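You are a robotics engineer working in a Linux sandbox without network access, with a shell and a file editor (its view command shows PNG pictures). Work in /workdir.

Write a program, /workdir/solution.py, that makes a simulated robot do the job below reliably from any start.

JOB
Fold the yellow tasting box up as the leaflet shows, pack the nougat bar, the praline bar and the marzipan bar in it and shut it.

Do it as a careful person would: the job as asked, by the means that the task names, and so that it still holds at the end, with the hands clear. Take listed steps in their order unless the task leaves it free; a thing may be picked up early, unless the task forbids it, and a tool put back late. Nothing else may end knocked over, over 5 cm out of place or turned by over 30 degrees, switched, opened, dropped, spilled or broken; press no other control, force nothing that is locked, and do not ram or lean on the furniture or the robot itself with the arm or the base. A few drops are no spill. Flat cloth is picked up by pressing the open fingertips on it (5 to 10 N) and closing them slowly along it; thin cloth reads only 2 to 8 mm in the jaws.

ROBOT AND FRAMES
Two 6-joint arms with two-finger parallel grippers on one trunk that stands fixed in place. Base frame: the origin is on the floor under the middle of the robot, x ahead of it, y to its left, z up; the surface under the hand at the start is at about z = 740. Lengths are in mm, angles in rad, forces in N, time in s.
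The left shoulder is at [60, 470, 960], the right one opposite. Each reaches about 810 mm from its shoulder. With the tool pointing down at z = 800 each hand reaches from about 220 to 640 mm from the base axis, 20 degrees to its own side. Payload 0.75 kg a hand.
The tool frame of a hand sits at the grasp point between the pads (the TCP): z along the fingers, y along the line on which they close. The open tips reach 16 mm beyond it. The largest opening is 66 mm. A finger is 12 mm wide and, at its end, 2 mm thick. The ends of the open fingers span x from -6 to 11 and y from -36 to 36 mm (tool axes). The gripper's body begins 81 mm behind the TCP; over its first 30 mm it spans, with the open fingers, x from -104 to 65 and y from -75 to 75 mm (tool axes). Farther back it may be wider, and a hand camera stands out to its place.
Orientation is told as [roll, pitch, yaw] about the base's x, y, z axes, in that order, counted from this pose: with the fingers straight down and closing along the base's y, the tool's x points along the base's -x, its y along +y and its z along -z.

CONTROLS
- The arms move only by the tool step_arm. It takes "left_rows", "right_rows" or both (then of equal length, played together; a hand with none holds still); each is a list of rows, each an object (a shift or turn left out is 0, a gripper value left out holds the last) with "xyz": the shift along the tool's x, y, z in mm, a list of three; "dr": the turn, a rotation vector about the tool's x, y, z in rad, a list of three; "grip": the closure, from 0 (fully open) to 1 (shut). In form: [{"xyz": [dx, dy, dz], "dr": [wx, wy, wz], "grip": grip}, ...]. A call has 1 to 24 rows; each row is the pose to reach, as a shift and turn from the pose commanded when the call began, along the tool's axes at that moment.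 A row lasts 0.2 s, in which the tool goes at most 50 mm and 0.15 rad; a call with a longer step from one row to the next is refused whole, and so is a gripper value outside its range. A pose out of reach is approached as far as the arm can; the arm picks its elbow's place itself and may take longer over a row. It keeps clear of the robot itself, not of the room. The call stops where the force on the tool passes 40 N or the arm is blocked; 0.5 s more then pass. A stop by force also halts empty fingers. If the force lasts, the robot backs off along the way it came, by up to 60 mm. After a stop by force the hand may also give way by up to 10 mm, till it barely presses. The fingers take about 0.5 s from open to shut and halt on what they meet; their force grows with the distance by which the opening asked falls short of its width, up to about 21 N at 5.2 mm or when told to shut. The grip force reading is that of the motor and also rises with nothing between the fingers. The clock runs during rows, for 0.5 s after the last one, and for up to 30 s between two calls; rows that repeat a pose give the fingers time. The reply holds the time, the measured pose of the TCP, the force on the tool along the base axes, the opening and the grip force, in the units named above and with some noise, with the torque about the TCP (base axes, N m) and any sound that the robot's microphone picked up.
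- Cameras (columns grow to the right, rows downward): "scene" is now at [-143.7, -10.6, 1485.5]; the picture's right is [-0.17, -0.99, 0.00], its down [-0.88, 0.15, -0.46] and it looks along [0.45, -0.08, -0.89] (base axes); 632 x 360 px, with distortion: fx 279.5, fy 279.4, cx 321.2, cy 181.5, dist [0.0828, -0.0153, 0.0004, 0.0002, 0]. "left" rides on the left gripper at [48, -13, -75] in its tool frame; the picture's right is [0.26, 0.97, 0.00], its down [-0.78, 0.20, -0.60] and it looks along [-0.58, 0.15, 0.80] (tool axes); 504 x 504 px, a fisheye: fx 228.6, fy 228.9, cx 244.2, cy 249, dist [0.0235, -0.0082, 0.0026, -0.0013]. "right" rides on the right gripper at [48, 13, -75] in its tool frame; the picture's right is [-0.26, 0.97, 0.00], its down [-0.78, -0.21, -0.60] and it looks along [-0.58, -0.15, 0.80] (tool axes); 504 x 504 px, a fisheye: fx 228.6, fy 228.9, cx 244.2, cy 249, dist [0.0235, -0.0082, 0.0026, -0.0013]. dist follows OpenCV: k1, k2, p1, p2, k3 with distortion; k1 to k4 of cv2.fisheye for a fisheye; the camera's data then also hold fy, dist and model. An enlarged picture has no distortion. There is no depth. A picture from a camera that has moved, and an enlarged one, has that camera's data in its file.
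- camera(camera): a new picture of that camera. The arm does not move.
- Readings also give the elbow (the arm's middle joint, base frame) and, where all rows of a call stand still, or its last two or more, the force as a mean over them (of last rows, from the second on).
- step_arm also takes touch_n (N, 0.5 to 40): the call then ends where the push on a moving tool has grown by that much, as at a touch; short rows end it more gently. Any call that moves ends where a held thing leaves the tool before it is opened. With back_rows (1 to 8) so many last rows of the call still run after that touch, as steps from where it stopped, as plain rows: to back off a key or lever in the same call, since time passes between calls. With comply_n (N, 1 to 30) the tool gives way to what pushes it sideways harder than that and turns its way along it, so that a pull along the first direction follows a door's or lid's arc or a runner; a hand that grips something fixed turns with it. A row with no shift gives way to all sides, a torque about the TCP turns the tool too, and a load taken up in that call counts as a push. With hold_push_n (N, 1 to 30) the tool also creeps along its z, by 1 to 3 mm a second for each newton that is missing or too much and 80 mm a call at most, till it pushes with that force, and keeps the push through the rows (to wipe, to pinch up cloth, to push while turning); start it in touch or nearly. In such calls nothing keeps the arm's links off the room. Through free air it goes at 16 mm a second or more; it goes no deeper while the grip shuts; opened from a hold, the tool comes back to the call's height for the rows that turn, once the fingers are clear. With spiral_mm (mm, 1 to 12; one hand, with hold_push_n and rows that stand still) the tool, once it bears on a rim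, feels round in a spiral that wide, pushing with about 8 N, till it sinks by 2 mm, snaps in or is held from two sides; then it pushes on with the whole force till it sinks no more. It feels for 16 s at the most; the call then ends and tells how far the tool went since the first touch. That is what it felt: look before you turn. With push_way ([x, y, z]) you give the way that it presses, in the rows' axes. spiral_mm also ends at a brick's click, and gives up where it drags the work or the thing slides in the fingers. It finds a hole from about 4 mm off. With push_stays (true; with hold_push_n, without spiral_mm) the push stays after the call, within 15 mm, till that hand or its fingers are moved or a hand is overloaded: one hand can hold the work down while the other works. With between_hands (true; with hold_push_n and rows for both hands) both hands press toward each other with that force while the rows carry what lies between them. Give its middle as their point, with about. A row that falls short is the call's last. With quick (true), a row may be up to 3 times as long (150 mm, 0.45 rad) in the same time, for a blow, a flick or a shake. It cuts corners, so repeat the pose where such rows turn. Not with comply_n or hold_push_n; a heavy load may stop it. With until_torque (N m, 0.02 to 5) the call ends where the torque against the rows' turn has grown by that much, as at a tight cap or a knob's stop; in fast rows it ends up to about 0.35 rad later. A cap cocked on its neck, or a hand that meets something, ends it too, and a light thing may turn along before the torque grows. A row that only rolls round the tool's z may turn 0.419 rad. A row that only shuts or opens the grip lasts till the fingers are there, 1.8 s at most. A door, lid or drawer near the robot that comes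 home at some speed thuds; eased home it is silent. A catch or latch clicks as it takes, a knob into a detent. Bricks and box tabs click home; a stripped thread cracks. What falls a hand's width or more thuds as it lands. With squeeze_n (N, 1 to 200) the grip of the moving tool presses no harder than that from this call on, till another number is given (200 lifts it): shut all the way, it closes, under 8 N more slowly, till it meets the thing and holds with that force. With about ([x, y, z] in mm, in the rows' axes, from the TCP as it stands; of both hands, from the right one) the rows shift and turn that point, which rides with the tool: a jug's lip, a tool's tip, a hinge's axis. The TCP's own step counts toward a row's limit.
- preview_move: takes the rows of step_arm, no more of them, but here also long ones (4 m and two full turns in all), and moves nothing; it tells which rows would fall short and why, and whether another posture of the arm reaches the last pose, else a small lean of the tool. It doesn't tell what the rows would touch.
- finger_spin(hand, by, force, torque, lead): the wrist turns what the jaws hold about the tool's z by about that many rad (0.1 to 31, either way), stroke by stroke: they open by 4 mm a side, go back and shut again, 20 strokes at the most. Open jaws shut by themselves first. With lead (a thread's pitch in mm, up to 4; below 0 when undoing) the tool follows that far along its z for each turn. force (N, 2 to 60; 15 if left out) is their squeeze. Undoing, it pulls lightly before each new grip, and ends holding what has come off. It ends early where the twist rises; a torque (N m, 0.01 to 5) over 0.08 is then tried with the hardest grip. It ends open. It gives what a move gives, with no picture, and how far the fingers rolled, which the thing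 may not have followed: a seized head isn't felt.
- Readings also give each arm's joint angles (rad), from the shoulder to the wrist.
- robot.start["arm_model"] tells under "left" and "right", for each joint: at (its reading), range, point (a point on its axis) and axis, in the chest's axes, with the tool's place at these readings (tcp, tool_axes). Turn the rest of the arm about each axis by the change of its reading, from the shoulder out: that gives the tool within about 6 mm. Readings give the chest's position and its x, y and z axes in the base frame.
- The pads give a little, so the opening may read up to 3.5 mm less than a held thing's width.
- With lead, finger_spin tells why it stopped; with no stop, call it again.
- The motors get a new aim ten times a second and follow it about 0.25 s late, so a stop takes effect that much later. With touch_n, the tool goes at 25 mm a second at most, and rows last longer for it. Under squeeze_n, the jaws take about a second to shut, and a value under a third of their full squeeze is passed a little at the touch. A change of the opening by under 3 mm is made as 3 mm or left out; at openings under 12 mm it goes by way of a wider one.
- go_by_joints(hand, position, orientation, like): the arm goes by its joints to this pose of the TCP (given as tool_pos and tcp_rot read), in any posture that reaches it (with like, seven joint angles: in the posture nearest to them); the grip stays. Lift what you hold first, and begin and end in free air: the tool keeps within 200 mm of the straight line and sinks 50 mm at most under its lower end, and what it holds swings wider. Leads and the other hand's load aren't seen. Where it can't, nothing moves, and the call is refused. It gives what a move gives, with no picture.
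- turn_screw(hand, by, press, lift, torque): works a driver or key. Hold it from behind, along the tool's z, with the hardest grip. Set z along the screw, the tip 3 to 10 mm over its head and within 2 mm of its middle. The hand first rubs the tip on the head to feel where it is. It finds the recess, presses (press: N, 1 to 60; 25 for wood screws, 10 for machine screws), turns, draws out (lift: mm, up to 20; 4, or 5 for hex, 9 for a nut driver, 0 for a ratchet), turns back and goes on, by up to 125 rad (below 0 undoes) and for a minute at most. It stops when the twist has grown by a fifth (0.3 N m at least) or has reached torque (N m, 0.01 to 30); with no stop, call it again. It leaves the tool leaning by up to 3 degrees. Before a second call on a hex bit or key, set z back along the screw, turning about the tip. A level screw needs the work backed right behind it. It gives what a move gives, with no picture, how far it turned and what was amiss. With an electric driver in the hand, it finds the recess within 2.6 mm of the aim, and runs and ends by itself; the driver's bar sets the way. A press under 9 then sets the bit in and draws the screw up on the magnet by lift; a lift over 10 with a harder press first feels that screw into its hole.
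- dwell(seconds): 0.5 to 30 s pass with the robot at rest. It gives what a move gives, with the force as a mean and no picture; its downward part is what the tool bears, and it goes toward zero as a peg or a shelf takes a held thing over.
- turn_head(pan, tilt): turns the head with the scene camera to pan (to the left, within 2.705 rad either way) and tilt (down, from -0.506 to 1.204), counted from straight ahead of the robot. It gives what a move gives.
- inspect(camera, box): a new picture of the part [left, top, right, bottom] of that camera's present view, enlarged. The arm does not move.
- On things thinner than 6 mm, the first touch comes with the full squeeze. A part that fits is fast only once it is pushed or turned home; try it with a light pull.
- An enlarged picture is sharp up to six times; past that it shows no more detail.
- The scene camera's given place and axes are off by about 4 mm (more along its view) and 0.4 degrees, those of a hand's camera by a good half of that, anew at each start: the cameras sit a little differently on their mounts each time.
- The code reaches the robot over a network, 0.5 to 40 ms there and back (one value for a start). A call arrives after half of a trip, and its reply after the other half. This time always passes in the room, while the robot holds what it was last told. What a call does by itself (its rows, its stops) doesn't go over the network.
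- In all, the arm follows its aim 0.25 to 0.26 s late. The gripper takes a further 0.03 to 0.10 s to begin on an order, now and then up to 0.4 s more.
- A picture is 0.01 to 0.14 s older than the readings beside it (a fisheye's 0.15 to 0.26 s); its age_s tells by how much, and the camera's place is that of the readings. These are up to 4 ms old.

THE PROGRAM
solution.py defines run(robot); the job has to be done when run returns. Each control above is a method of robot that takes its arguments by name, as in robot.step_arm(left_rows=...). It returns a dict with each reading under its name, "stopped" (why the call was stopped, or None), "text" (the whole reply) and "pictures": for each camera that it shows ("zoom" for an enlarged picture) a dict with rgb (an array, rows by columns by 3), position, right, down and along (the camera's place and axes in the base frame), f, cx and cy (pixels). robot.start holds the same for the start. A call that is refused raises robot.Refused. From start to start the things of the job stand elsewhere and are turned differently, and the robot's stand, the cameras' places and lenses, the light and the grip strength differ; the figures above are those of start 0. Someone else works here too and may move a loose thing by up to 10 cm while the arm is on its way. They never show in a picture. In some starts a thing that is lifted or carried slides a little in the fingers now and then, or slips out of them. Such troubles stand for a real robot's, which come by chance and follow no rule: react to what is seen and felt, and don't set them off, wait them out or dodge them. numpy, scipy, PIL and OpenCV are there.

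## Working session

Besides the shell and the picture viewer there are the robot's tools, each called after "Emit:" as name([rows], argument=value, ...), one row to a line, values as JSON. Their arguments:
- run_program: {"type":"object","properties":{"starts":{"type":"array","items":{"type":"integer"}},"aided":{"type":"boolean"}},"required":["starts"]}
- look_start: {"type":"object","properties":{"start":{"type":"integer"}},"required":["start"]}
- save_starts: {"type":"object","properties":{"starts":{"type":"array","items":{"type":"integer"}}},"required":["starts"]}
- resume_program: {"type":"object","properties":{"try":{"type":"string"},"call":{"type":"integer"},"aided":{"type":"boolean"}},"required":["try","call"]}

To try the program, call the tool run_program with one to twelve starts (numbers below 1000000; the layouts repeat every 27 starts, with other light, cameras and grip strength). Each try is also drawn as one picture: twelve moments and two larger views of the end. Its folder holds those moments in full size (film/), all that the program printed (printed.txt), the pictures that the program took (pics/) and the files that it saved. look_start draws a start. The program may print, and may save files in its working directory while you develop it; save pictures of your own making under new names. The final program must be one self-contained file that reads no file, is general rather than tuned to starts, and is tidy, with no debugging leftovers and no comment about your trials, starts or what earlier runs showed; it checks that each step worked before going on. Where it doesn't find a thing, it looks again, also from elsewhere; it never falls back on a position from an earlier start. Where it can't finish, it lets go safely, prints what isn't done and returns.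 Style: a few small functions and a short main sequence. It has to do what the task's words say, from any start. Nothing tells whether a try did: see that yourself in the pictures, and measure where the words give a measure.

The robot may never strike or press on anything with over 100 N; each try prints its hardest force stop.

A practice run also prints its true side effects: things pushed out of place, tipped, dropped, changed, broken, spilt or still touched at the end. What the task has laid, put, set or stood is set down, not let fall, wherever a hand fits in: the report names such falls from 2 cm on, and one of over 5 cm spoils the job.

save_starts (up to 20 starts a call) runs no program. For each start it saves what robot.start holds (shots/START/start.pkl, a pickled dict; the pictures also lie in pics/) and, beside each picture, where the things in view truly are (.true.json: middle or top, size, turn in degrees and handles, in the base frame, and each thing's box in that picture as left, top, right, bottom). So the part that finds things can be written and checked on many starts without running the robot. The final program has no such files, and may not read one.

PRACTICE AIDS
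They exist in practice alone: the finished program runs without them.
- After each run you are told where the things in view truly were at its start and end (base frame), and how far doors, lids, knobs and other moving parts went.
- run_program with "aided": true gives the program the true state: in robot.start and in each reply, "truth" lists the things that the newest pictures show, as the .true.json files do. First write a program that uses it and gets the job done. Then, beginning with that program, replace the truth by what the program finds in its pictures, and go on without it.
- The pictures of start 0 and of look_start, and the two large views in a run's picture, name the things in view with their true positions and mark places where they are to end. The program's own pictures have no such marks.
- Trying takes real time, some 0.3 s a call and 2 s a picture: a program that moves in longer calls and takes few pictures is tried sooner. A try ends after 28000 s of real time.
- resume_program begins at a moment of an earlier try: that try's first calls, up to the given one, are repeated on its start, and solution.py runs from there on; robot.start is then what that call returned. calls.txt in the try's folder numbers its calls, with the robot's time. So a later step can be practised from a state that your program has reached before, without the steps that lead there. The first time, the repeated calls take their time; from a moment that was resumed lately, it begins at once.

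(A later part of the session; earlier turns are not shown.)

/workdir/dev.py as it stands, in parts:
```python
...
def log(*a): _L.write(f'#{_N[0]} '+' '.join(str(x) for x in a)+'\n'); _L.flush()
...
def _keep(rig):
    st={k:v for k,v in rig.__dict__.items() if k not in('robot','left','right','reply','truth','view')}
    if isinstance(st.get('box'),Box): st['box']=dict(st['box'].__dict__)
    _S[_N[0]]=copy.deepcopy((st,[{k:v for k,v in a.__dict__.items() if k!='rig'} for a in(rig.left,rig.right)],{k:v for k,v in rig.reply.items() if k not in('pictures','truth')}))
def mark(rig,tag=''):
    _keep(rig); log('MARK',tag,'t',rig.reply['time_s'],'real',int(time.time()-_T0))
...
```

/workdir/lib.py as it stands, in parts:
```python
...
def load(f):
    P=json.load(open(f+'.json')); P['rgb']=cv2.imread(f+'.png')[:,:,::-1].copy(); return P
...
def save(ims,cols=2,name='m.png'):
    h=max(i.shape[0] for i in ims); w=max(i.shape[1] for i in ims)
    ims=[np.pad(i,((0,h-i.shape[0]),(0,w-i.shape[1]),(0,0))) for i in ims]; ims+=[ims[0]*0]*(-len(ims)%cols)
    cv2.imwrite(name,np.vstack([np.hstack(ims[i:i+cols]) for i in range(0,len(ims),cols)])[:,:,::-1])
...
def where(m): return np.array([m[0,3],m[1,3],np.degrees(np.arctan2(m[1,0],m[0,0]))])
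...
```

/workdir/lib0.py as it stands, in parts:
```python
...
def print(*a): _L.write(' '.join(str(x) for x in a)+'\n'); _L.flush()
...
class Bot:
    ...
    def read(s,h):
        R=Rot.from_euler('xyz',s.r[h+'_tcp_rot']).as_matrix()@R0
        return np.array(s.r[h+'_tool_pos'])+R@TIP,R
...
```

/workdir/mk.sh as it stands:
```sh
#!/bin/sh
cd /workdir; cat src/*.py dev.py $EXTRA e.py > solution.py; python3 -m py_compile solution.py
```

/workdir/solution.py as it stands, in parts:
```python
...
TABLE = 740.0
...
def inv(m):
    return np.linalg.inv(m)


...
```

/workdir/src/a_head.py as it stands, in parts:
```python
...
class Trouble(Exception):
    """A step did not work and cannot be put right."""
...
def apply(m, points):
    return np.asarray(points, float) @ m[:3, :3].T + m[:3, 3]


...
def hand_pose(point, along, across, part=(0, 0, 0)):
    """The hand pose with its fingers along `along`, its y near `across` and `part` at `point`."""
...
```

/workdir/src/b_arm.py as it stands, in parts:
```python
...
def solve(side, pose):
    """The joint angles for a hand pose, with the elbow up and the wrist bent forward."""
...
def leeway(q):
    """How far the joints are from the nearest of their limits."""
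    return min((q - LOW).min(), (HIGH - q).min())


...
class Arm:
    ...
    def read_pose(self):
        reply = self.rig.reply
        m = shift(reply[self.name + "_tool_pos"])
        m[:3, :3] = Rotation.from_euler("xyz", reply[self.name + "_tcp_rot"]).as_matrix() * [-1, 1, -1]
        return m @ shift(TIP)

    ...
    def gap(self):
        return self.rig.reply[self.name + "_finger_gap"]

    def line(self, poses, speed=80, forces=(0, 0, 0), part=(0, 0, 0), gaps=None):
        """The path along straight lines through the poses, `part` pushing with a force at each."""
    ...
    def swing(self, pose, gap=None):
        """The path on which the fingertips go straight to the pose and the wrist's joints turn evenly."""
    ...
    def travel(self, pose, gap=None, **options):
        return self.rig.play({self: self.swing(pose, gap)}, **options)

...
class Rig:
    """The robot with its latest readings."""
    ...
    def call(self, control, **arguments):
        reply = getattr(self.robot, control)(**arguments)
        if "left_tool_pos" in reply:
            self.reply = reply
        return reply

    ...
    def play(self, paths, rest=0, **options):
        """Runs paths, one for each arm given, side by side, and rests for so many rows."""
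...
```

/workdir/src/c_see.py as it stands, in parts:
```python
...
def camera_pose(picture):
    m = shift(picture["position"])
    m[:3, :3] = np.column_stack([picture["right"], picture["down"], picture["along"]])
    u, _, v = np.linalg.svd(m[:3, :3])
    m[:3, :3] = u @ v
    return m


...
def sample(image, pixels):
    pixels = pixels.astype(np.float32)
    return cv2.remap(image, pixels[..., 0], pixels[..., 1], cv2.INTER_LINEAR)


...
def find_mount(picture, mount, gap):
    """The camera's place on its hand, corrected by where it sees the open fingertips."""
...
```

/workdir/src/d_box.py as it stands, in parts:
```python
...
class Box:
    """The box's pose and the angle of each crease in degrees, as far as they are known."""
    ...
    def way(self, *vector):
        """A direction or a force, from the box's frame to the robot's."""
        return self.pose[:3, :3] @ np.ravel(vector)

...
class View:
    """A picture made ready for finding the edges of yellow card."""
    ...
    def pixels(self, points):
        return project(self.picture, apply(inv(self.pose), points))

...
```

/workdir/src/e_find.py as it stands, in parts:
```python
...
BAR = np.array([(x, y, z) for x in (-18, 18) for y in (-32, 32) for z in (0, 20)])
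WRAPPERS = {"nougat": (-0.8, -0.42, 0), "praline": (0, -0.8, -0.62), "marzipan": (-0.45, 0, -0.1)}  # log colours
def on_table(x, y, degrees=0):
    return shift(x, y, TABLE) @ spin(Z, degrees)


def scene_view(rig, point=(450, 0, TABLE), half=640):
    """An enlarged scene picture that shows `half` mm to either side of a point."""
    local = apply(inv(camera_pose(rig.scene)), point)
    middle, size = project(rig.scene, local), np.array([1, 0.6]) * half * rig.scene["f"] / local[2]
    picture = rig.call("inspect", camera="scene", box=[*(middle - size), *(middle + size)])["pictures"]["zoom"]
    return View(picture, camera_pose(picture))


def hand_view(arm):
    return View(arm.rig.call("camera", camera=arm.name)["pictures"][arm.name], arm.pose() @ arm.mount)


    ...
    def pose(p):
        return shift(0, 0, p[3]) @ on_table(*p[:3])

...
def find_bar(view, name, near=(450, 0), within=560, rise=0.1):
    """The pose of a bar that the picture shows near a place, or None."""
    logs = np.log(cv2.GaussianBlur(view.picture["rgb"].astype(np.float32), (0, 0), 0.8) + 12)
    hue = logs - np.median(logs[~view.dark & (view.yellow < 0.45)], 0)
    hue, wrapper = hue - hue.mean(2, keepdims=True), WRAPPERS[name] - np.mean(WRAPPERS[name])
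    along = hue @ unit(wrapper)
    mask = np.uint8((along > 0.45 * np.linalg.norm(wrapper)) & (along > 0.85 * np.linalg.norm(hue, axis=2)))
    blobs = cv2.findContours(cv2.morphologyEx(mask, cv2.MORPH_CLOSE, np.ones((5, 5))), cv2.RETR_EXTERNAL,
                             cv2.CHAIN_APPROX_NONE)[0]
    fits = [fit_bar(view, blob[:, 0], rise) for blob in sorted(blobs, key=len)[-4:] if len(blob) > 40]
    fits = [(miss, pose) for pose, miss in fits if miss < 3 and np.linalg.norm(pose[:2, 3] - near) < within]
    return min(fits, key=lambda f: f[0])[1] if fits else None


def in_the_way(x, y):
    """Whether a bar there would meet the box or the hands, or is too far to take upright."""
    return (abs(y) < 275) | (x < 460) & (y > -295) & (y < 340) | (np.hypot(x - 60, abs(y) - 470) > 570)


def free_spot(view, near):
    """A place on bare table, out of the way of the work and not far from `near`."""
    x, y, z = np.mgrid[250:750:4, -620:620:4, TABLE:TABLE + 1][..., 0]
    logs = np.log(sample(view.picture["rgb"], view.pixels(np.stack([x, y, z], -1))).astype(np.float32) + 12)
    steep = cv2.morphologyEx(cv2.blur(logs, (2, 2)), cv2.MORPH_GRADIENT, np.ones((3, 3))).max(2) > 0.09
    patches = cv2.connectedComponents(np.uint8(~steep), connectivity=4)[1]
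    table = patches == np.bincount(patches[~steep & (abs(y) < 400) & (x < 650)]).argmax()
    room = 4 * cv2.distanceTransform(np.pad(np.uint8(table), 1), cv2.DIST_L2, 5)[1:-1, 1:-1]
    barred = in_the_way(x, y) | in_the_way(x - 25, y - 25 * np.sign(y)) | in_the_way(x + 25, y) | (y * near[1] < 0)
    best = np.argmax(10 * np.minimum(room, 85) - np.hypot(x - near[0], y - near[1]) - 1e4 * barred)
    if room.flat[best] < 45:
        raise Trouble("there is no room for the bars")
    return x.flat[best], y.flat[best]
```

```bash
cd /workdir && cat > src/h_main.py <<'E'


# ---------------------------------------------------------------- the job

def park(*arms):
    """Takes the hands out of the scene camera's way."""
    arms[0].rig.play({arm: arm.swing(hand_pose([300, -400 * arm.side, 980], -Z, Y), 66) for arm in arms})


def begin(robot):
    rig = Rig(robot)
    for arm in rig.left, rig.right:
        picture = robot.start["pictures"][arm.name]
        arm.mount = find_mount(picture, inv(arm.read_pose()) @ camera_pose(picture), arm.gap())[0]
    park(rig.left, rig.right)
    rig.call("turn_head", pan=0, tilt=0.9)
    rig.scene = rig.call("camera", camera="scene")["pictures"]["scene"]
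    rig.box = Box(on_table(450, 0))
    return rig
E
python3 - <<'E'
p='dev.py'; s=open(p).read()
s=s.replace("""st={k:v for k,v in rig.__dict__.items() if k not in('robot','left','right','reply','truth','view')}""","""st={k:v for k,v in rig.__dict__.items() if k not in('robot','left','right','reply','view')}
    if 'scene' in st: st['scene']={k:v for k,v in st['scene'].items() if k!='rgb'}""")
open(p,'w').write(s)
E
cat > e.py <<'E'
def experiment(robot):
    rig=begin(robot); v=scene_view(rig); T=rig.truth; T=T['things'] if isinstance(T,dict) else T; out=[(v.picture,T)]
    for t in T:
        if 'bar' in t['name'] and np.hypot(t['centre'][0]-60,abs(t['centre'][1])-470)<560:
            arm=rig.left if t['centre'][1]>0 else rig.right
            P=max((on_table(*t['centre'][:2],t['yaw'])@hand_pose([0,0,80],-Z,f*X) for f in(1,-1)),key=lambda p:leeway(solve(arm.side,p)))
            arm.travel(P,rest=1); v=hand_view(arm); out.append((v.picture,v.pose,arm.pose(),t))
    pickle.dump(out,open('bars.pkl','wb')); mark(rig)
E
./mk.sh
```

```text
(no output)
```

Emit:
run_program(starts=[0,4,7,10], aided=true)

```text
start 0: the program ran to its end; ended at 11 s after 10 calls; force stops 0; side effects: none; picture: runs/065_start0/film.png
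truly, at the start (base frame, mm): yellow tasting box middle [451.0, 51.0, 741.0], turned -165.0 degrees; nougat bar middle [348.0, -268.0, 750.0], turned -109.0 degrees; yellow tasting box inside top [451.0, 49.0, 743.0], turned -165.0 degrees; praline bar middle [462.0, -299.0, 750.0], turned -160.0 degrees; marzipan bar middle [493.0, 418.0, 750.0], turned -143.0 degrees; yellow tasting box inner wall middle [418.0, 170.0, 741.0], turned to 0.0 degrees (shut 90.0, open 0.0); yellow tasting box wall top middle [424.0, 149.0, 741.0], turned to -0.0 degrees (shut 90.0, open 0.0); yellow tasting box front wall middle [429.0, 128.0, 741.0], turned to -0.0 degrees (shut 90.0, open 0.0); yellow tasting box right back ear middle [375.0, -52.0, 741.0], turned to 0.0 degrees (shut 90.0, open 0.0); yellow tasting box right lid wing middle [405.0, -125.0, 741.0], turned to 0.0 degrees (shut 90.0, open 0.0); yellow tasting box right front ear middle [333.0, 102.0, 741.0], turned to -0.0 degrees (shut 90.0, open 0.0); yellow tasting box right side middle [354.0, 24.0, 741.0], turned to 0.0 degrees (shut 90.0, open 0.0); yellow tasting box left front ear middle [526.0, 155.0, 741.0], turned to 0.0 degrees (shut 90.0, open 0.0); yellow tasting box lid middle [492.0, -99.0, 741.0], turned to -0.0 degrees (shut 90.0, open 0.0); yellow tasting box back wall middle [472.0, -27.0, 741.0], turned to -0.0 degrees (shut 90.0, open 0.0); yellow tasting box lid flap middle [510.0, -167.0, 741.0], turned to 0.0 degrees (shut 90.0, open 0.0)
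truly, at the end (base frame, mm): yellow tasting box middle [451.0, 51.0, 741.0], turned -165.0 degrees; nougat bar middle [348.0, -268.0, 750.0], turned -109.0 degrees; yellow tasting box inside top [451.0, 49.0, 743.0], turned -165.0 degrees; praline bar middle [462.0, -299.0, 750.0], turned -160.0 degrees; marzipan bar middle [493.0, 418.0, 750.0], turned -143.0 degrees; yellow tasting box lid flap middle [510.0, -167.0, 741.0], turned to 0.0 degrees (shut 90.0, open 0.0); yellow tasting box right lid wing middle [405.0, -125.0, 741.0], turned to 0.0 degrees (shut 90.0, open 0.0); yellow tasting box lid middle [492.0, -99.0, 741.0], turned to -0.0 degrees (shut 90.0, open 0.0); yellow tasting box left lid wing middle [580.0, -78.0, 741.0], turned to 0.0 degrees (shut 90.0, open 0.0); yellow tasting box inner wall middle [418.0, 170.0, 741.0], turned to 0.0 degrees (shut 90.0, open 0.0); yellow tasting box left front ear middle [526.0, 155.0, 741.0], turned to 0.0 degrees (shut 90.0, open 0.0); yellow tasting box right back ear middle [375.0, -52.0, 741.0], turned to 0.0 degrees (shut 90.0, open 0.0); yellow tasting box wall top middle [424.0, 149.0, 741.0], turned to -0.0 degrees (shut 90.0, open 0.0); yellow tasting box back wall middle [472.0, -27.0, 741.0], turned to -0.0 degrees (shut 90.0, open 0.0); yellow tasting box front wall middle [429.0, 128.0, 741.0], turned to -0.0 degrees (shut 90.0, open 0.0); yellow tasting box left back ear middle [568.0, 0.0, 741.0], turned to 0.0 degrees (shut 90.0, open 0.0)
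truly, parts that move: yellow tasting box inner wall turns from 90 (shut) to 0 (open) degrees: 0 at the start, 0 to 0 on the way, 0 at the end; yellow tasting box wall top turns from 90 (shut) to 0 (open) degrees: -0 at the start, -0 to -0 on the way, -0 at the end; yellow tasting box front wall turns from 90 (shut) to 0 (open) degrees: -0 at the start, -0 to -0 on the way, -0 at the end; yellow tasting box right back ear turns from 90 (shut) to 0 (open) degrees: 0 at the start, 0 to 0 on the way, 0 at the end; yellow tasting box right lid wing turns from 90 (shut) to 0 (open) degrees: 0 at the start, 0 to 0 on the way, 0 at the end; yellow tasting box right front ear turns from 90 (shut) to 0 (open) degrees: -0 at the start, -0 to -0 on the way, -0 at the end; yellow tasting box right side turns from 90 (shut) to 0 (open) degrees: 0 at the start, 0 to 0 on the way, 0 at the end; yellow tasting box left front ear turns from 90 (shut) to 0 (open) degrees: 0 at the start, 0 to 0 on the way, 0 at the end

start 4: the program ran to its end; ended at 17 s after 11 calls; force stops 0; side effects: none; picture: runs/065_start4/film.png
truly, at the start (base frame, mm): yellow tasting box middle [478.0, -55.0, 741.0], turned 7.0 degrees; nougat bar middle [370.0, -277.0, 750.0], turned 1.0 degrees; yellow tasting box inside top [478.0, -53.0, 743.0], turned 7.0 degrees; praline bar middle [570.0, -272.0, 750.0], turned -176.0 degrees; marzipan bar middle [487.0, 314.0, 750.0], turned -165.0 degrees; yellow tasting box left lid wing middle [369.0, 91.0, 741.0], turned to 0.0 degrees (shut 90.0, open 0.0); yellow tasting box left back ear middle [369.0, 12.0, 741.0], turned to 0.0 degrees (shut 90.0, open 0.0); yellow tasting box inner wall middle [493.0, -178.0, 741.0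], turned to 0.0 degrees (shut 90.0, open 0.0); yellow tasting box lid middle [459.0, 99.0, 741.0], turned to -0.0 degrees (shut 90.0, open 0.0); yellow tasting box lid flap middle [450.0, 169.0, 741.0], turned to 0.0 degrees (shut 90.0, open 0.0); yellow tasting box wall top middle [490.0, -156.0, 741.0], turned to -0.0 degrees (shut 90.0, open 0.0); yellow tasting box left front ear middle [389.0, -147.0, 741.0], turned to 0.0 degrees (shut 90.0, open 0.0); yellow tasting box front wall middle [488.0, -135.0, 741.0], turned to -0.0 degrees (shut 90.0, open 0.0); yellow tasting box back wall middle [468.0, 25.0, 741.0], turned to -0.0 degrees (shut 90.0, open 0.0); yellow tasting box left side middle [378.0, -67.0, 741.0], turned to 0.0 degrees (shut 90.0, open 0.0); yellow tasting box right lid wing middle [548.0, 113.0, 741.0], turned to 0.0 degrees (shut 90.0, open 0.0)
truly, at the end (base frame, mm): yellow tasting box middle [478.0, -55.0, 741.0], turned 7.0 degrees; nougat bar middle [370.0, -277.0, 750.0], turned 1.0 degrees; yellow tasting box inside top [478.0, -53.0, 743.0], turned 7.0 degrees; praline bar middle [570.0, -272.0, 750.0], turned -176.0 degrees; marzipan bar middle [487.0, 314.0, 750.0], turned -165.0 degrees; yellow tasting box inner wall middle [493.0, -178.0, 741.0], turned to 0.0 degrees (shut 90.0, open 0.0); yellow tasting box wall top middle [490.0, -156.0, 741.0], turned to -0.0 degrees (shut 90.0, open 0.0); yellow tasting box lid flap middle [450.0, 169.0, 741.0], turned to 0.0 degrees (shut 90.0, open 0.0); yellow tasting box right front ear middle [587.0, -123.0, 741.0], turned to -0.0 degrees (shut 90.0, open 0.0); yellow tasting box front wall middle [488.0, -135.0, 741.0], turned to -0.0 degrees (shut 90.0, open 0.0); yellow tasting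 box right lid wing middle [548.0, 113.0, 741.0], turned to 0.0 degrees (shut 90.0, open 0.0); yellow tasting box lid middle [459.0, 99.0, 741.0], turned to -0.0 degrees (shut 90.0, open 0.0); yellow tasting box left front ear middle [389.0, -147.0, 741.0], turned to 0.0 degrees (shut 90.0, open 0.0); yellow tasting box right side middle [577.0, -42.0, 741.0], turned to 0.0 degrees (shut 90.0, open 0.0); yellow tasting box left lid wing middle [369.0, 91.0, 741.0], turned to 0.0 degrees (shut 90.0, open 0.0); yellow tasting box left side middle [378.0, -67.0, 741.0], turned to 0.0 degrees (shut 90.0, open 0.0)
truly, parts that move: yellow tasting box left lid wing turns from 90 (shut) to 0 (open) degrees: 0 at the start, 0 to 0 on the way, 0 at the end; yellow tasting box left back ear turns from 90 (shut) to 0 (open) degrees: 0 at the start, 0 to 0 on the way, 0 at the end; yellow tasting box inner wall turns from 90 (shut) to 0 (open) degrees: 0 at the start, 0 to 0 on the way, 0 at the end; yellow tasting box lid turns from 90 (shut) to 0 (open) degrees: -0 at the start, -0 to -0 on the way, -0 at the end; yellow tasting box lid flap turns from 90 (shut) to 0 (open) degrees: 0 at the start, 0 to 0 on the way, 0 at the end; yellow tasting box wall top turns from 90 (shut) to 0 (open) degrees: -0 at the start, -0 to -0 on the way, -0 at the end; yellow tasting box left front ear turns from 90 (shut) to 0 (open) degrees: 0 at the start, 0 to 0 on the way, 0 at the end; yellow tasting box front wall turns from 90 (shut) to 0 (open) degrees: -0 at the start, -0 to -0 on the way, -0 at the end

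start 7: the program ran to its end; ended at 12 s after 8 calls; force stops 0; side effects: none; picture: runs/065_start7/film.png
truly, at the start (base frame, mm): yellow tasting box middle [479.0, 103.0, 741.0], turned 15.0 degrees; nougat bar middle [546.0, -268.0, 750.0], turned -113.0 degrees; yellow tasting box inside top [478.0, 105.0, 743.0], turned 15.0 degrees; praline bar middle [638.0, -196.0, 750.0], turned 121.0 degrees; marzipan bar middle [323.0, -6.0, 750.0], turned 88.0 degrees; yellow tasting box left side middle [382.0, 77.0, 741.0], turned to 0.0 degrees (shut 90.0, open 0.0); yellow tasting box left back ear middle [361.0, 153.0, 741.0], turned to 0.0 degrees (shut 90.0, open 0.0); yellow tasting box left front ear middle [404.0, -1.0, 741.0], turned to 0.0 degrees (shut 90.0, open 0.0); yellow tasting box left lid wing middle [350.0, 231.0, 741.0], turned to 0.0 degrees (shut 90.0, open 0.0); yellow tasting box back wall middle [457.0, 180.0, 741.0], turned to -0.0 degrees (shut 90.0, open 0.0); yellow tasting box front wall middle [500.0, 26.0, 741.0], turned to -0.0 degrees (shut 90.0, open 0.0); yellow tasting box lid middle [437.0, 253.0, 741.0], turned to -0.0 degrees (shut 90.0, open 0.0); yellow tasting box wall top middle [506.0, 5.0, 741.0], turned to -0.0 degrees (shut 90.0, open 0.0); yellow tasting box inner wall middle [511.0, -16.0, 741.0], turned to 0.0 degrees (shut 90.0, open 0.0); yellow tasting box lid flap middle [419.0, 321.0, 741.0], turned to 0.0 degrees (shut 90.0, open 0.0); yellow tasting box right side middle [575.0, 130.0, 741.0], turned to 0.0 degrees (shut 90.0, open 0.0)
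truly, at the end (base frame, mm): yellow tasting box middle [479.0, 103.0, 741.0], turned 15.0 degrees; nougat bar middle [546.0, -268.0, 750.0], turned -113.0 degrees; yellow tasting box inside top [478.0, 105.0, 743.0], turned 15.0 degrees; praline bar middle [638.0, -196.0, 750.0], turned 121.0 degrees; marzipan bar middle [323.0, -6.0, 750.0], turned 88.0 degrees; yellow tasting box left front ear middle [404.0, -1.0, 741.0], turned to 0.0 degrees (shut 90.0, open 0.0); yellow tasting box left side middle [382.0, 77.0, 741.0], turned to 0.0 degrees (shut 90.0, open 0.0); yellow tasting box left back ear middle [361.0, 153.0, 741.0], turned to 0.0 degrees (shut 90.0, open 0.0); yellow tasting box front wall middle [500.0, 26.0, 741.0], turned to -0.0 degrees (shut 90.0, open 0.0); yellow tasting box wall top middle [506.0, 5.0, 741.0], turned to -0.0 degrees (shut 90.0, open 0.0); yellow tasting box inner wall middle [511.0, -16.0, 741.0], turned to 0.0 degrees (shut 90.0, open 0.0); yellow tasting box back wall middle [457.0, 180.0, 741.0], turned to -0.0 degrees (shut 90.0, open 0.0); yellow tasting box left lid wing middle [350.0, 231.0, 741.0], turned to 0.0 degrees (shut 90.0, open 0.0); yellow tasting box lid flap middle [419.0, 321.0, 741.0], turned to 0.0 degrees (shut 90.0, open 0.0); yellow tasting box lid middle [437.0, 253.0, 741.0], turned to -0.0 degrees (shut 90.0, open 0.0); yellow tasting box right front ear middle [596.0, 52.0, 741.0], turned to -0.0 degrees (shut 90.0, open 0.0)
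truly, parts that move: yellow tasting box left side turns from 90 (shut) to 0 (open) degrees: 0 at the start, 0 to 0 on the way, 0 at the end; yellow tasting box left back ear turns from 90 (shut) to 0 (open) degrees: 0 at the start, 0 to 0 on the way, 0 at the end; yellow tasting box left front ear turns from 90 (shut) to 0 (open) degrees: 0 at the start, 0 to 0 on the way, 0 at the end; yellow tasting box left lid wing turns from 90 (shut) to 0 (open) degrees: 0 at the start, 0 to 0 on the way, 0 at the end; yellow tasting box back wall turns from 90 (shut) to 0 (open) degrees: -0 at the start, -0 to -0 on the way, -0 at the end; yellow tasting box front wall turns from 90 (shut) to 0 (open) degrees: -0 at the start, -0 to -0 on the way, -0 at the end; yellow tasting box lid turns from 90 (shut) to 0 (open) degrees: -0 at the start, -0 to -0 on the way, -0 at the end; yellow tasting box wall top turns from 90 (shut) to 0 (open) degrees: -0 at the start, -0 to -0 on the way, -0 at the end

start 10: the program ran to its end; ended at 10 s after 10 calls; force stops 0; side effects: none; picture: runs/065_start10/film.png
truly, at the start (base frame, mm): yellow tasting box middle [416.0, -53.0, 741.0], turned -10.0 degrees; nougat bar middle [519.0, -245.0, 750.0], turned 122.0 degrees; yellow tasting box inside top [416.0, -52.0, 743.0], turned -10.0 degrees; praline bar middle [359.0, -250.0, 750.0], turned -62.0 degrees; marzipan bar middle [400.0, 366.0, 750.0], turned -51.0 degrees; yellow tasting box left lid wing middle [353.0, 117.0, 741.0], turned to 0.0 degrees (shut 90.0, open 0.0); yellow tasting box left back ear middle [331.0, 42.0, 741.0], turned to 0.0 degrees (shut 90.0, open 0.0); yellow tasting box lid middle [442.0, 100.0, 741.0], turned to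 -0.0 degrees (shut 90.0, open 0.0); yellow tasting box left front ear middle [304.0, -116.0, 741.0], turned to 0.0 degrees (shut 90.0, open 0.0); yellow tasting box back wall middle [429.0, 26.0, 741.0], turned to -0.0 degrees (shut 90.0, open 0.0); yellow tasting box wall top middle [399.0, -154.0, 741.0], turned to -0.0 degrees (shut 90.0, open 0.0); yellow tasting box inner wall middle [395.0, -175.0, 741.0], turned to 0.0 degrees (shut 90.0, open 0.0); yellow tasting box front wall middle [402.0, -132.0, 741.0], turned to -0.0 degrees (shut 90.0, open 0.0); yellow tasting box lid flap middle [454.0, 169.0, 741.0], turned to 0.0 degrees (shut 90.0, open 0.0); yellow tasting box left side middle [317.0, -37.0, 741.0], turned to 0.0 degrees (shut 90.0, open 0.0); yellow tasting box right lid wing middle [531.0, 87.0, 741.0], turned to 0.0 degrees (shut 90.0, open 0.0)
truly, at the end (base frame, mm): yellow tasting box middle [416.0, -53.0, 741.0], turned -10.0 degrees; nougat bar middle [519.0, -245.0, 750.0], turned 122.0 degrees; yellow tasting box inside top [416.0, -52.0, 743.0], turned -10.0 degrees; praline bar middle [359.0, -250.0, 750.0], turned -62.0 degrees; marzipan bar middle [400.0, 366.0, 750.0], turned -51.0 degrees; yellow tasting box inner wall middle [395.0, -175.0, 741.0], turned to 0.0 degrees (shut 90.0, open 0.0); yellow tasting box wall top middle [399.0, -154.0, 741.0], turned to -0.0 degrees (shut 90.0, open 0.0); yellow tasting box front wall middle [402.0, -132.0, 741.0], turned to -0.0 degrees (shut 90.0, open 0.0); yellow tasting box left front ear middle [304.0, -116.0, 741.0], turned to 0.0 degrees (shut 90.0, open 0.0); yellow tasting box right front ear middle [501.0, -150.0, 741.0], turned to 0.0 degrees (shut 90.0, open 0.0); yellow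 tasting box lid flap middle [454.0, 169.0, 741.0], turned to 0.0 degrees (shut 90.0, open 0.0); yellow tasting box left side middle [317.0, -37.0, 741.0], turned to 0.0 degrees (shut 90.0, open 0.0); yellow tasting box right side middle [515.0, -70.0, 741.0], turned to 0.0 degrees (shut 90.0, open 0.0); yellow tasting box left lid wing middle [353.0, 117.0, 741.0], turned to 0.0 degrees (shut 90.0, open 0.0); yellow tasting box lid middle [442.0, 100.0, 741.0], turned to -0.0 degrees (shut 90.0, open 0.0); yellow tasting box back wall middle [429.0, 26.0, 741.0], turned to -0.0 degrees (shut 90.0, open 0.0)
truly, parts that move: yellow tasting box left lid wing turns from 90 (shut) to 0 (open) degrees: 0 at the start, 0 to 0 on the way, 0 at the end; yellow tasting box left back ear turns from 90 (shut) to 0 (open) degrees: 0 at the start, 0 to 0 on the way, 0 at the end; yellow tasting box lid turns from 90 (shut) to 0 (open) degrees: -0 at the start, -0 to -0 on the way, -0 at the end; yellow tasting box left front ear turns from 90 (shut) to 0 (open) degrees: 0 at the start, 0 to 0 on the way, 0 at the end; yellow tasting box back wall turns from 90 (shut) to 0 (open) degrees: -0 at the start, -0 to -0 on the way, -0 at the end; yellow tasting box wall top turns from 90 (shut) to 0 (open) degrees: -0 at the start, -0 to -0 on the way, -0 at the end; yellow tasting box inner wall turns from 90 (shut) to 0 (open) degrees: 0 at the start, 0 to 0 on the way, 0 at the end; yellow tasting box front wall turns from 90 (shut) to 0 (open) degrees: -0 at the start, -0 to -0 on the way, -0 at the end
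```

```bash
cd /workdir; for r in $(ls -d runs/* | tail -4); do echo $r; cat $r/log.txt; stat -c '%w %y' $r/log.txt; done
```

```text
runs/065_start0
#10 MARK  t 10.9 real 11
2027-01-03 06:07:58.401467780 +0000 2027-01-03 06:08:10.161468276 +0000
runs/065_start10
#10 MARK  t 9.9 real 11
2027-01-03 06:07:58.341467777 +0000 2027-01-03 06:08:09.493468248 +0000
runs/065_start4
#11 MARK  t 17.2 real 16
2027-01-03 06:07:58.313467776 +0000 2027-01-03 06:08:15.121468485 +0000
runs/065_start7
#8 MARK  t 11.5 real 12
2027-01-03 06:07:58.313467776 +0000 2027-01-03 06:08:10.623519872 +0000
```

```bash
cd /workdir; cat > t.py <<'E'
from lib import *
ims=[];hs=[]
d=lambda m,t,per:np.r_[m[:2,3]-t['centre'][:2],m[2,3]-740,(where(m)[2]-t['yaw']+per/2)%per-per/2]
_fb=fit_bar
def fit_bar(v,o,r):
    p,m=_fb(v,o,r); print('     blob',len(o),where(p),round(m,1)); cv2.polylines(v.picture['rgb'],[np.int32(o)],True,(255,255,0)); return p,m
for s in (0,4,7,10):
    D=pickle.load(open(f'runs/065_start{s}/bars.pkl','rb')); P,T=D[0]; T={t['name']:t for t in T}
    rgb=P['rgb'].copy(); v=View(P,camera_pose(P)); out=rgb.copy()
    for n in WRAPPERS:
        P['rgb']=rgb.copy(); m=find_bar(v,n); print(s,n,None if m is None else d(m,T[n+' bar'],180)); P['rgb']=rgb.copy()
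        c=np.array(T[n+' bar']['centre'])
        if in_the_way(*c[:2]):
            try: p=free_spot(v,c[:2]); cv2.line(out,np.int32(v.pixels(c)),np.int32(v.pixels([*p,740])),(255,0,255),2)
            except Trouble: print('NO ROOM')
    ims.append(out)
    for P,pose,hp,t in D[1:]:
        v=View(P,pose); m=find_bar(v,t['name'].split()[0],t['centre'][:2],150,15); print('  hand',t['name'],None if m is None else d(m,t,180)); hs.append(cv2.resize(P['rgb'],(316,316)))
save(ims+[np.hstack(hs[:2]),np.hstack(hs[3:5])])
E
python3 t.py
```

```text
0 nougat [ 8.8 -1.8 -0.   0.6]
0 praline [ 9.6 -1.2 -0.   2.9]
0 marzipan None
  hand nougat bar [ 5.1 -2.6 -9.1  4.8]
  hand praline bar [ 2.3 -2.8 -7.   3.9]
  hand marzipan bar [ 4.2 -0.6 -7.2  3.3]
4 nougat [ 3.8  3.2 -0.   0.2]
4 praline [ 4.8  3.3 -0.  -0.4]
4 marzipan [ 0.8  6.1 -0.  -2.2]
  hand nougat bar [  4.3  10.9 -10.4   0.8]
  hand praline bar [ 3.2  3.4 -7.7 -0.1]
  hand marzipan bar [ 0.6  7.7 -9.2 -3.2]
7 nougat [ 5.8 -3.5 -0.  -0. ]
NO ROOM
7 praline [ 6.4 -2.4 -0.  -2.2]
NO ROOM
7 marzipan [ 4.8 -1.  -0.   0.2]
NO ROOM
  hand nougat bar [ -2.2  -1.5 -13.7  -0.1]
  hand marzipan bar [  3.   -4.4 -11.2  -0. ]
10 nougat [ 8.8  1.5 -0.  -2.2]
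10 praline [ 7.5  3.1 -0.  -0.5]
10 marzipan None
  hand nougat bar [ 2.8  2.4 -7.8  0.6]
  hand praline bar [ 0.5  2.5 -6.5  0.6]
  hand marzipan bar [ 1.   2.6 -9.  -1.2]
```

View /workdir/m.png

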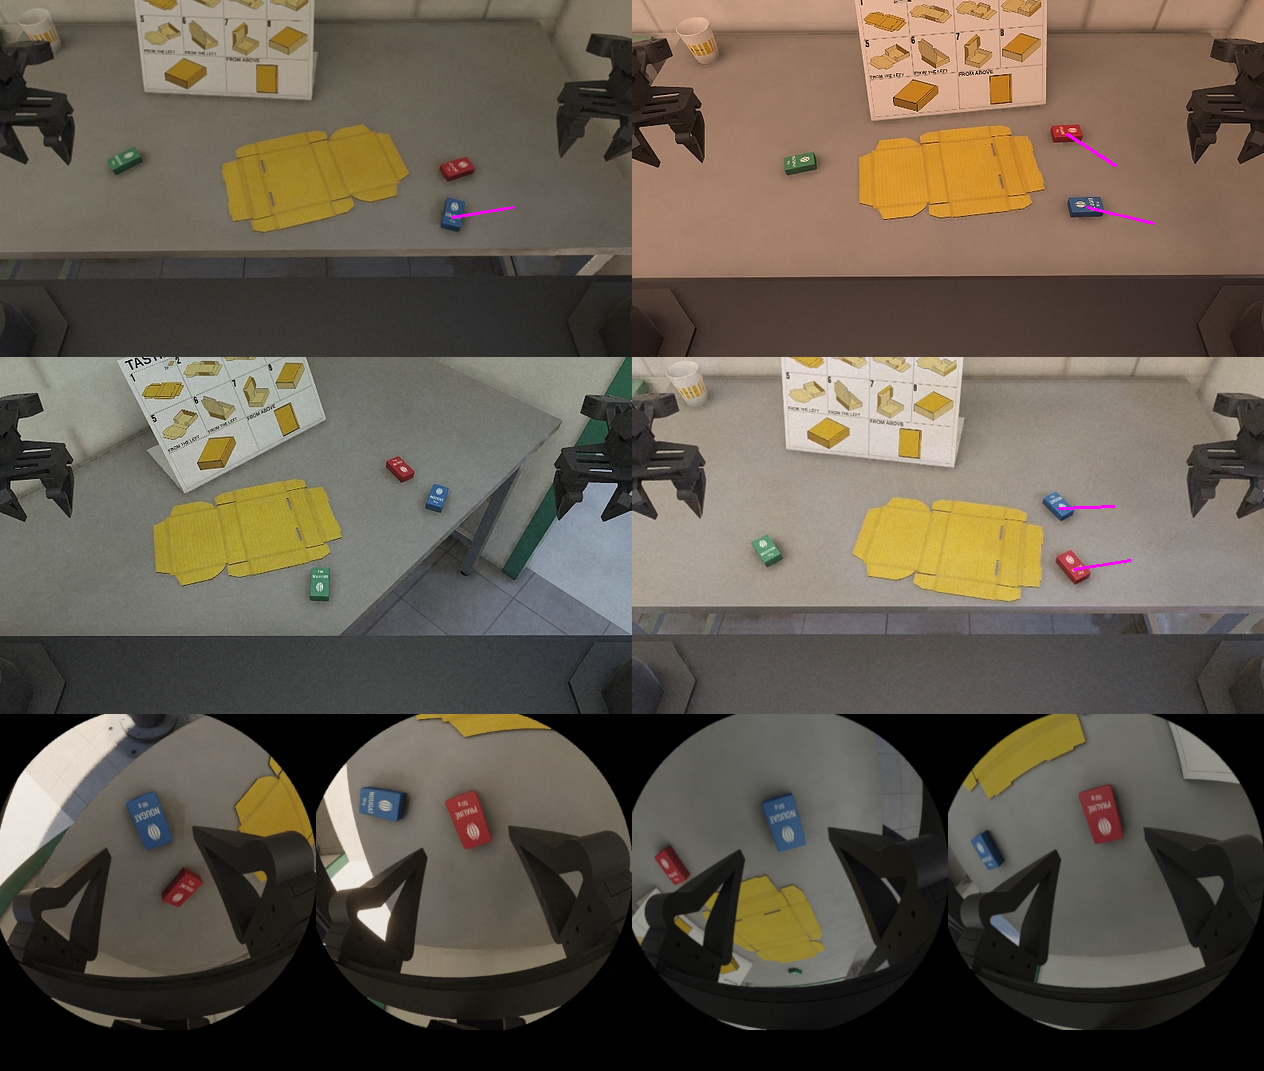

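```bash
cd /workdir && python3 - <<'E'
p='src/e_find.py'; s=open(p).read()
a=s.index("def in_the_way")
s=s[:a]+'''def in_the_way(x, y):
    """Whether the box or the hands will pass low over a point of the table."""
    return ((abs(y) < 130) | (abs(y) < 205) & (x < 590) | (np.hypot(x - 445, y) < 220)
            | (abs(x - 385) < 45) & (y > -240) & (y < 275))


def free_spot(view, near, barred=lambda x, y: False):
    """A place on bare table for a bar, in easy reach and not far from `near`."""
    x, y, z = np.mgrid[250:750:4, -620:620:4, TABLE:TABLE + 1][..., 0]
    logs = np.log(sample(view.picture["rgb"], view.pixels(np.stack([x, y, z], -1))).astype(np.float32) + 12)
    slope = cv2.morphologyEx(cv2.blur(logs, (3, 3)), cv2.MORPH_GRADIENT, np.ones((3, 3))).mean(2)
    plain = slope < max(0.05, 3 * np.median(slope))
    patches = cv2.connectedComponents(np.uint8(plain), connectivity=4)[1]
    table = patches == np.bincount(patches[plain & (abs(y) < 400) & (x < 650)]).argmax()
    room = 4 * cv2.distanceTransform(np.pad(np.uint8(table & (barred(x, y) == 0)), 1), cv2.DIST_L2, 5)[1:-1, 1:-1]
    room[(np.hypot(x - 60, abs(y) - 470) > 550) | (near[1] * np.sign(y) < -80)] = 0
    best = np.argmax(10 * np.minimum(room, 70) - np.hypot(x - near[0], y - near[1]))
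    if room.flat[best] < 35:
        raise Trouble("there is no room to put a bar down")
    return on_table(x.flat[best], y.flat[best])
'''
s=s.replace("along > 0.45 * np.linalg.norm(wrapper)) & (along > 0.85 *","along > 0.3 * np.linalg.norm(wrapper)) & (along > 0.8 *")
open(p,'w').write(s)
E
cat > t.py <<'E'
import lib
from lib import *
ims=[];hs=[]
d=lambda m,t,per:np.r_[m[:2,3]-t['centre'][:2],m[2,3]-740,(where(m)[2]-t['yaw']+per/2)%per-per/2]
_fb=fit_bar; B=[]
def fb(v,o,r):
    p,m=_fb(v,o,r); B.append((o,p,m)); return p,m
lib.fit_bar=fb
def crop(v,c,w):
    im=cv2.resize(v.picture['rgb'],None,fx=1,fy=1); u=v.pixels(c); k=158/(2*w); M=np.float32([[k,0,79-k*u[0]],[0,k,79-k*u[1]]]); im=cv2.warpAffine(im,M,(158,158))
    for o,p,m in B:
        cv2.polylines(im,[np.int32(o@M[:,:2].T+M[:,2])],True,(255,255,0))
    return im
for s in (0,4,7,10):
    D=pickle.load(open(f'runs/065_start{s}/bars.pkl','rb')); P,T=D[0]; T={t['name']:t for t in T}
    v=View(P,camera_pose(P)); out=P['rgb'].copy()
    for n in WRAPPERS:
        B.clear(); m=find_bar(v,n); print(s,n,None if m is None else d(m,T[n+' bar'],180),[round(float(b[2]),1) for b in B]); t=T[n+' bar']
        c=np.array(t['centre']); hs.append(crop(v,c,25))
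        if in_the_way(*apply(on_table(*c[:2],t['yaw']),BAR).T[:2]).any() or c[0]>630:
            try: p=free_spot(v,c[:2],*([in_the_way] if c[0]<630 else [])); print('   spot',where(p))
            except Trouble: print('NO ROOM')
    for P,pose,hp,t in D[1:]:
        B.clear(); v=View(P,pose); m=find_bar(v,t['name'].split()[0],t['centre'][:2],150,15); print('  hand',t['name'],None if m is None else d(m,t,180),[round(float(b[2]),1) for b in B]); hs.append(crop(v,t['centre'],65))
save(hs,8)
E
python3 t.py
```

```text
0 nougat [ 8.8 -2.  -0.   2.1] [46.2, 20.7, 1.8]
0 praline [10.1 -1.2 -0.   0.7] [1.5]
0 marzipan [ 2.6 -2.6 -0.   1.1] [2.6]
  hand nougat bar [ 4.5 -2.2 -6.8  5. ] [0.3, 3.8]
  hand praline bar [ 2.3 -2.5 -6.   3.7] [0.3]
  hand marzipan bar [ 3.6 -0.3 -5.2  2.9] [0.2]
4 nougat [ 4.   3.1 -0.   0.2] [1.4]
4 praline [ 4.4  3.9 -0.  -0.2] [1.2]
4 marzipan [ 0.2  6.  -0.  -2.3] [20.2, 1.8]
  hand nougat bar [ 4.  10.  -7.2  1. ] [0.3]
  hand praline bar [ 3.2  4.  -5.2 -0.1] [0.3]
  hand marzipan bar [ 0.9  7.1 -7.2 -2.7] [4.8, 0.3]
7 nougat [ 5.5 -3.3 -0.   1.2] [2.0, 7.2]
7 praline [ 6.4 -2.5 -0.  -1.8] [1.6]
   spot [ 510. -156.    0.]
7 marzipan [ 4.6 -0.7 -0.  -0.3] [6.3, 1.5, 11.6, 16.4]
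   spot [318. 384.   0.]
  hand nougat bar [ -1.5  -1.9 -11.2   0.1] [69.0, 104.8, 4.5, 0.3]
  hand marzipan bar [ 3.4 -4.6 -9.8 -0.1] [4.1, 6.0, 5.7, 0.3]
10 nougat [ 8.9  1.1 -0.  -1.9] [1.9, 10.4, 10.7]
10 praline [ 7.7  2.5 -0.   0.3] [1.8]
   spot [ 390. -360.    0.]
10 marzipan [ 8.4  4.6 -0.  -0.1] [12.7, 2.4]
  hand nougat bar [ 2.1  2.2 -5.9  0.3] [0.2]
  hand praline bar [-0.   2.5 -4.8  0.2] [0.2]
  hand marzipan bar [ 0.7  2.3 -6.9 -1. ] [3.7, 4.8, 4.7, 0.3]
```

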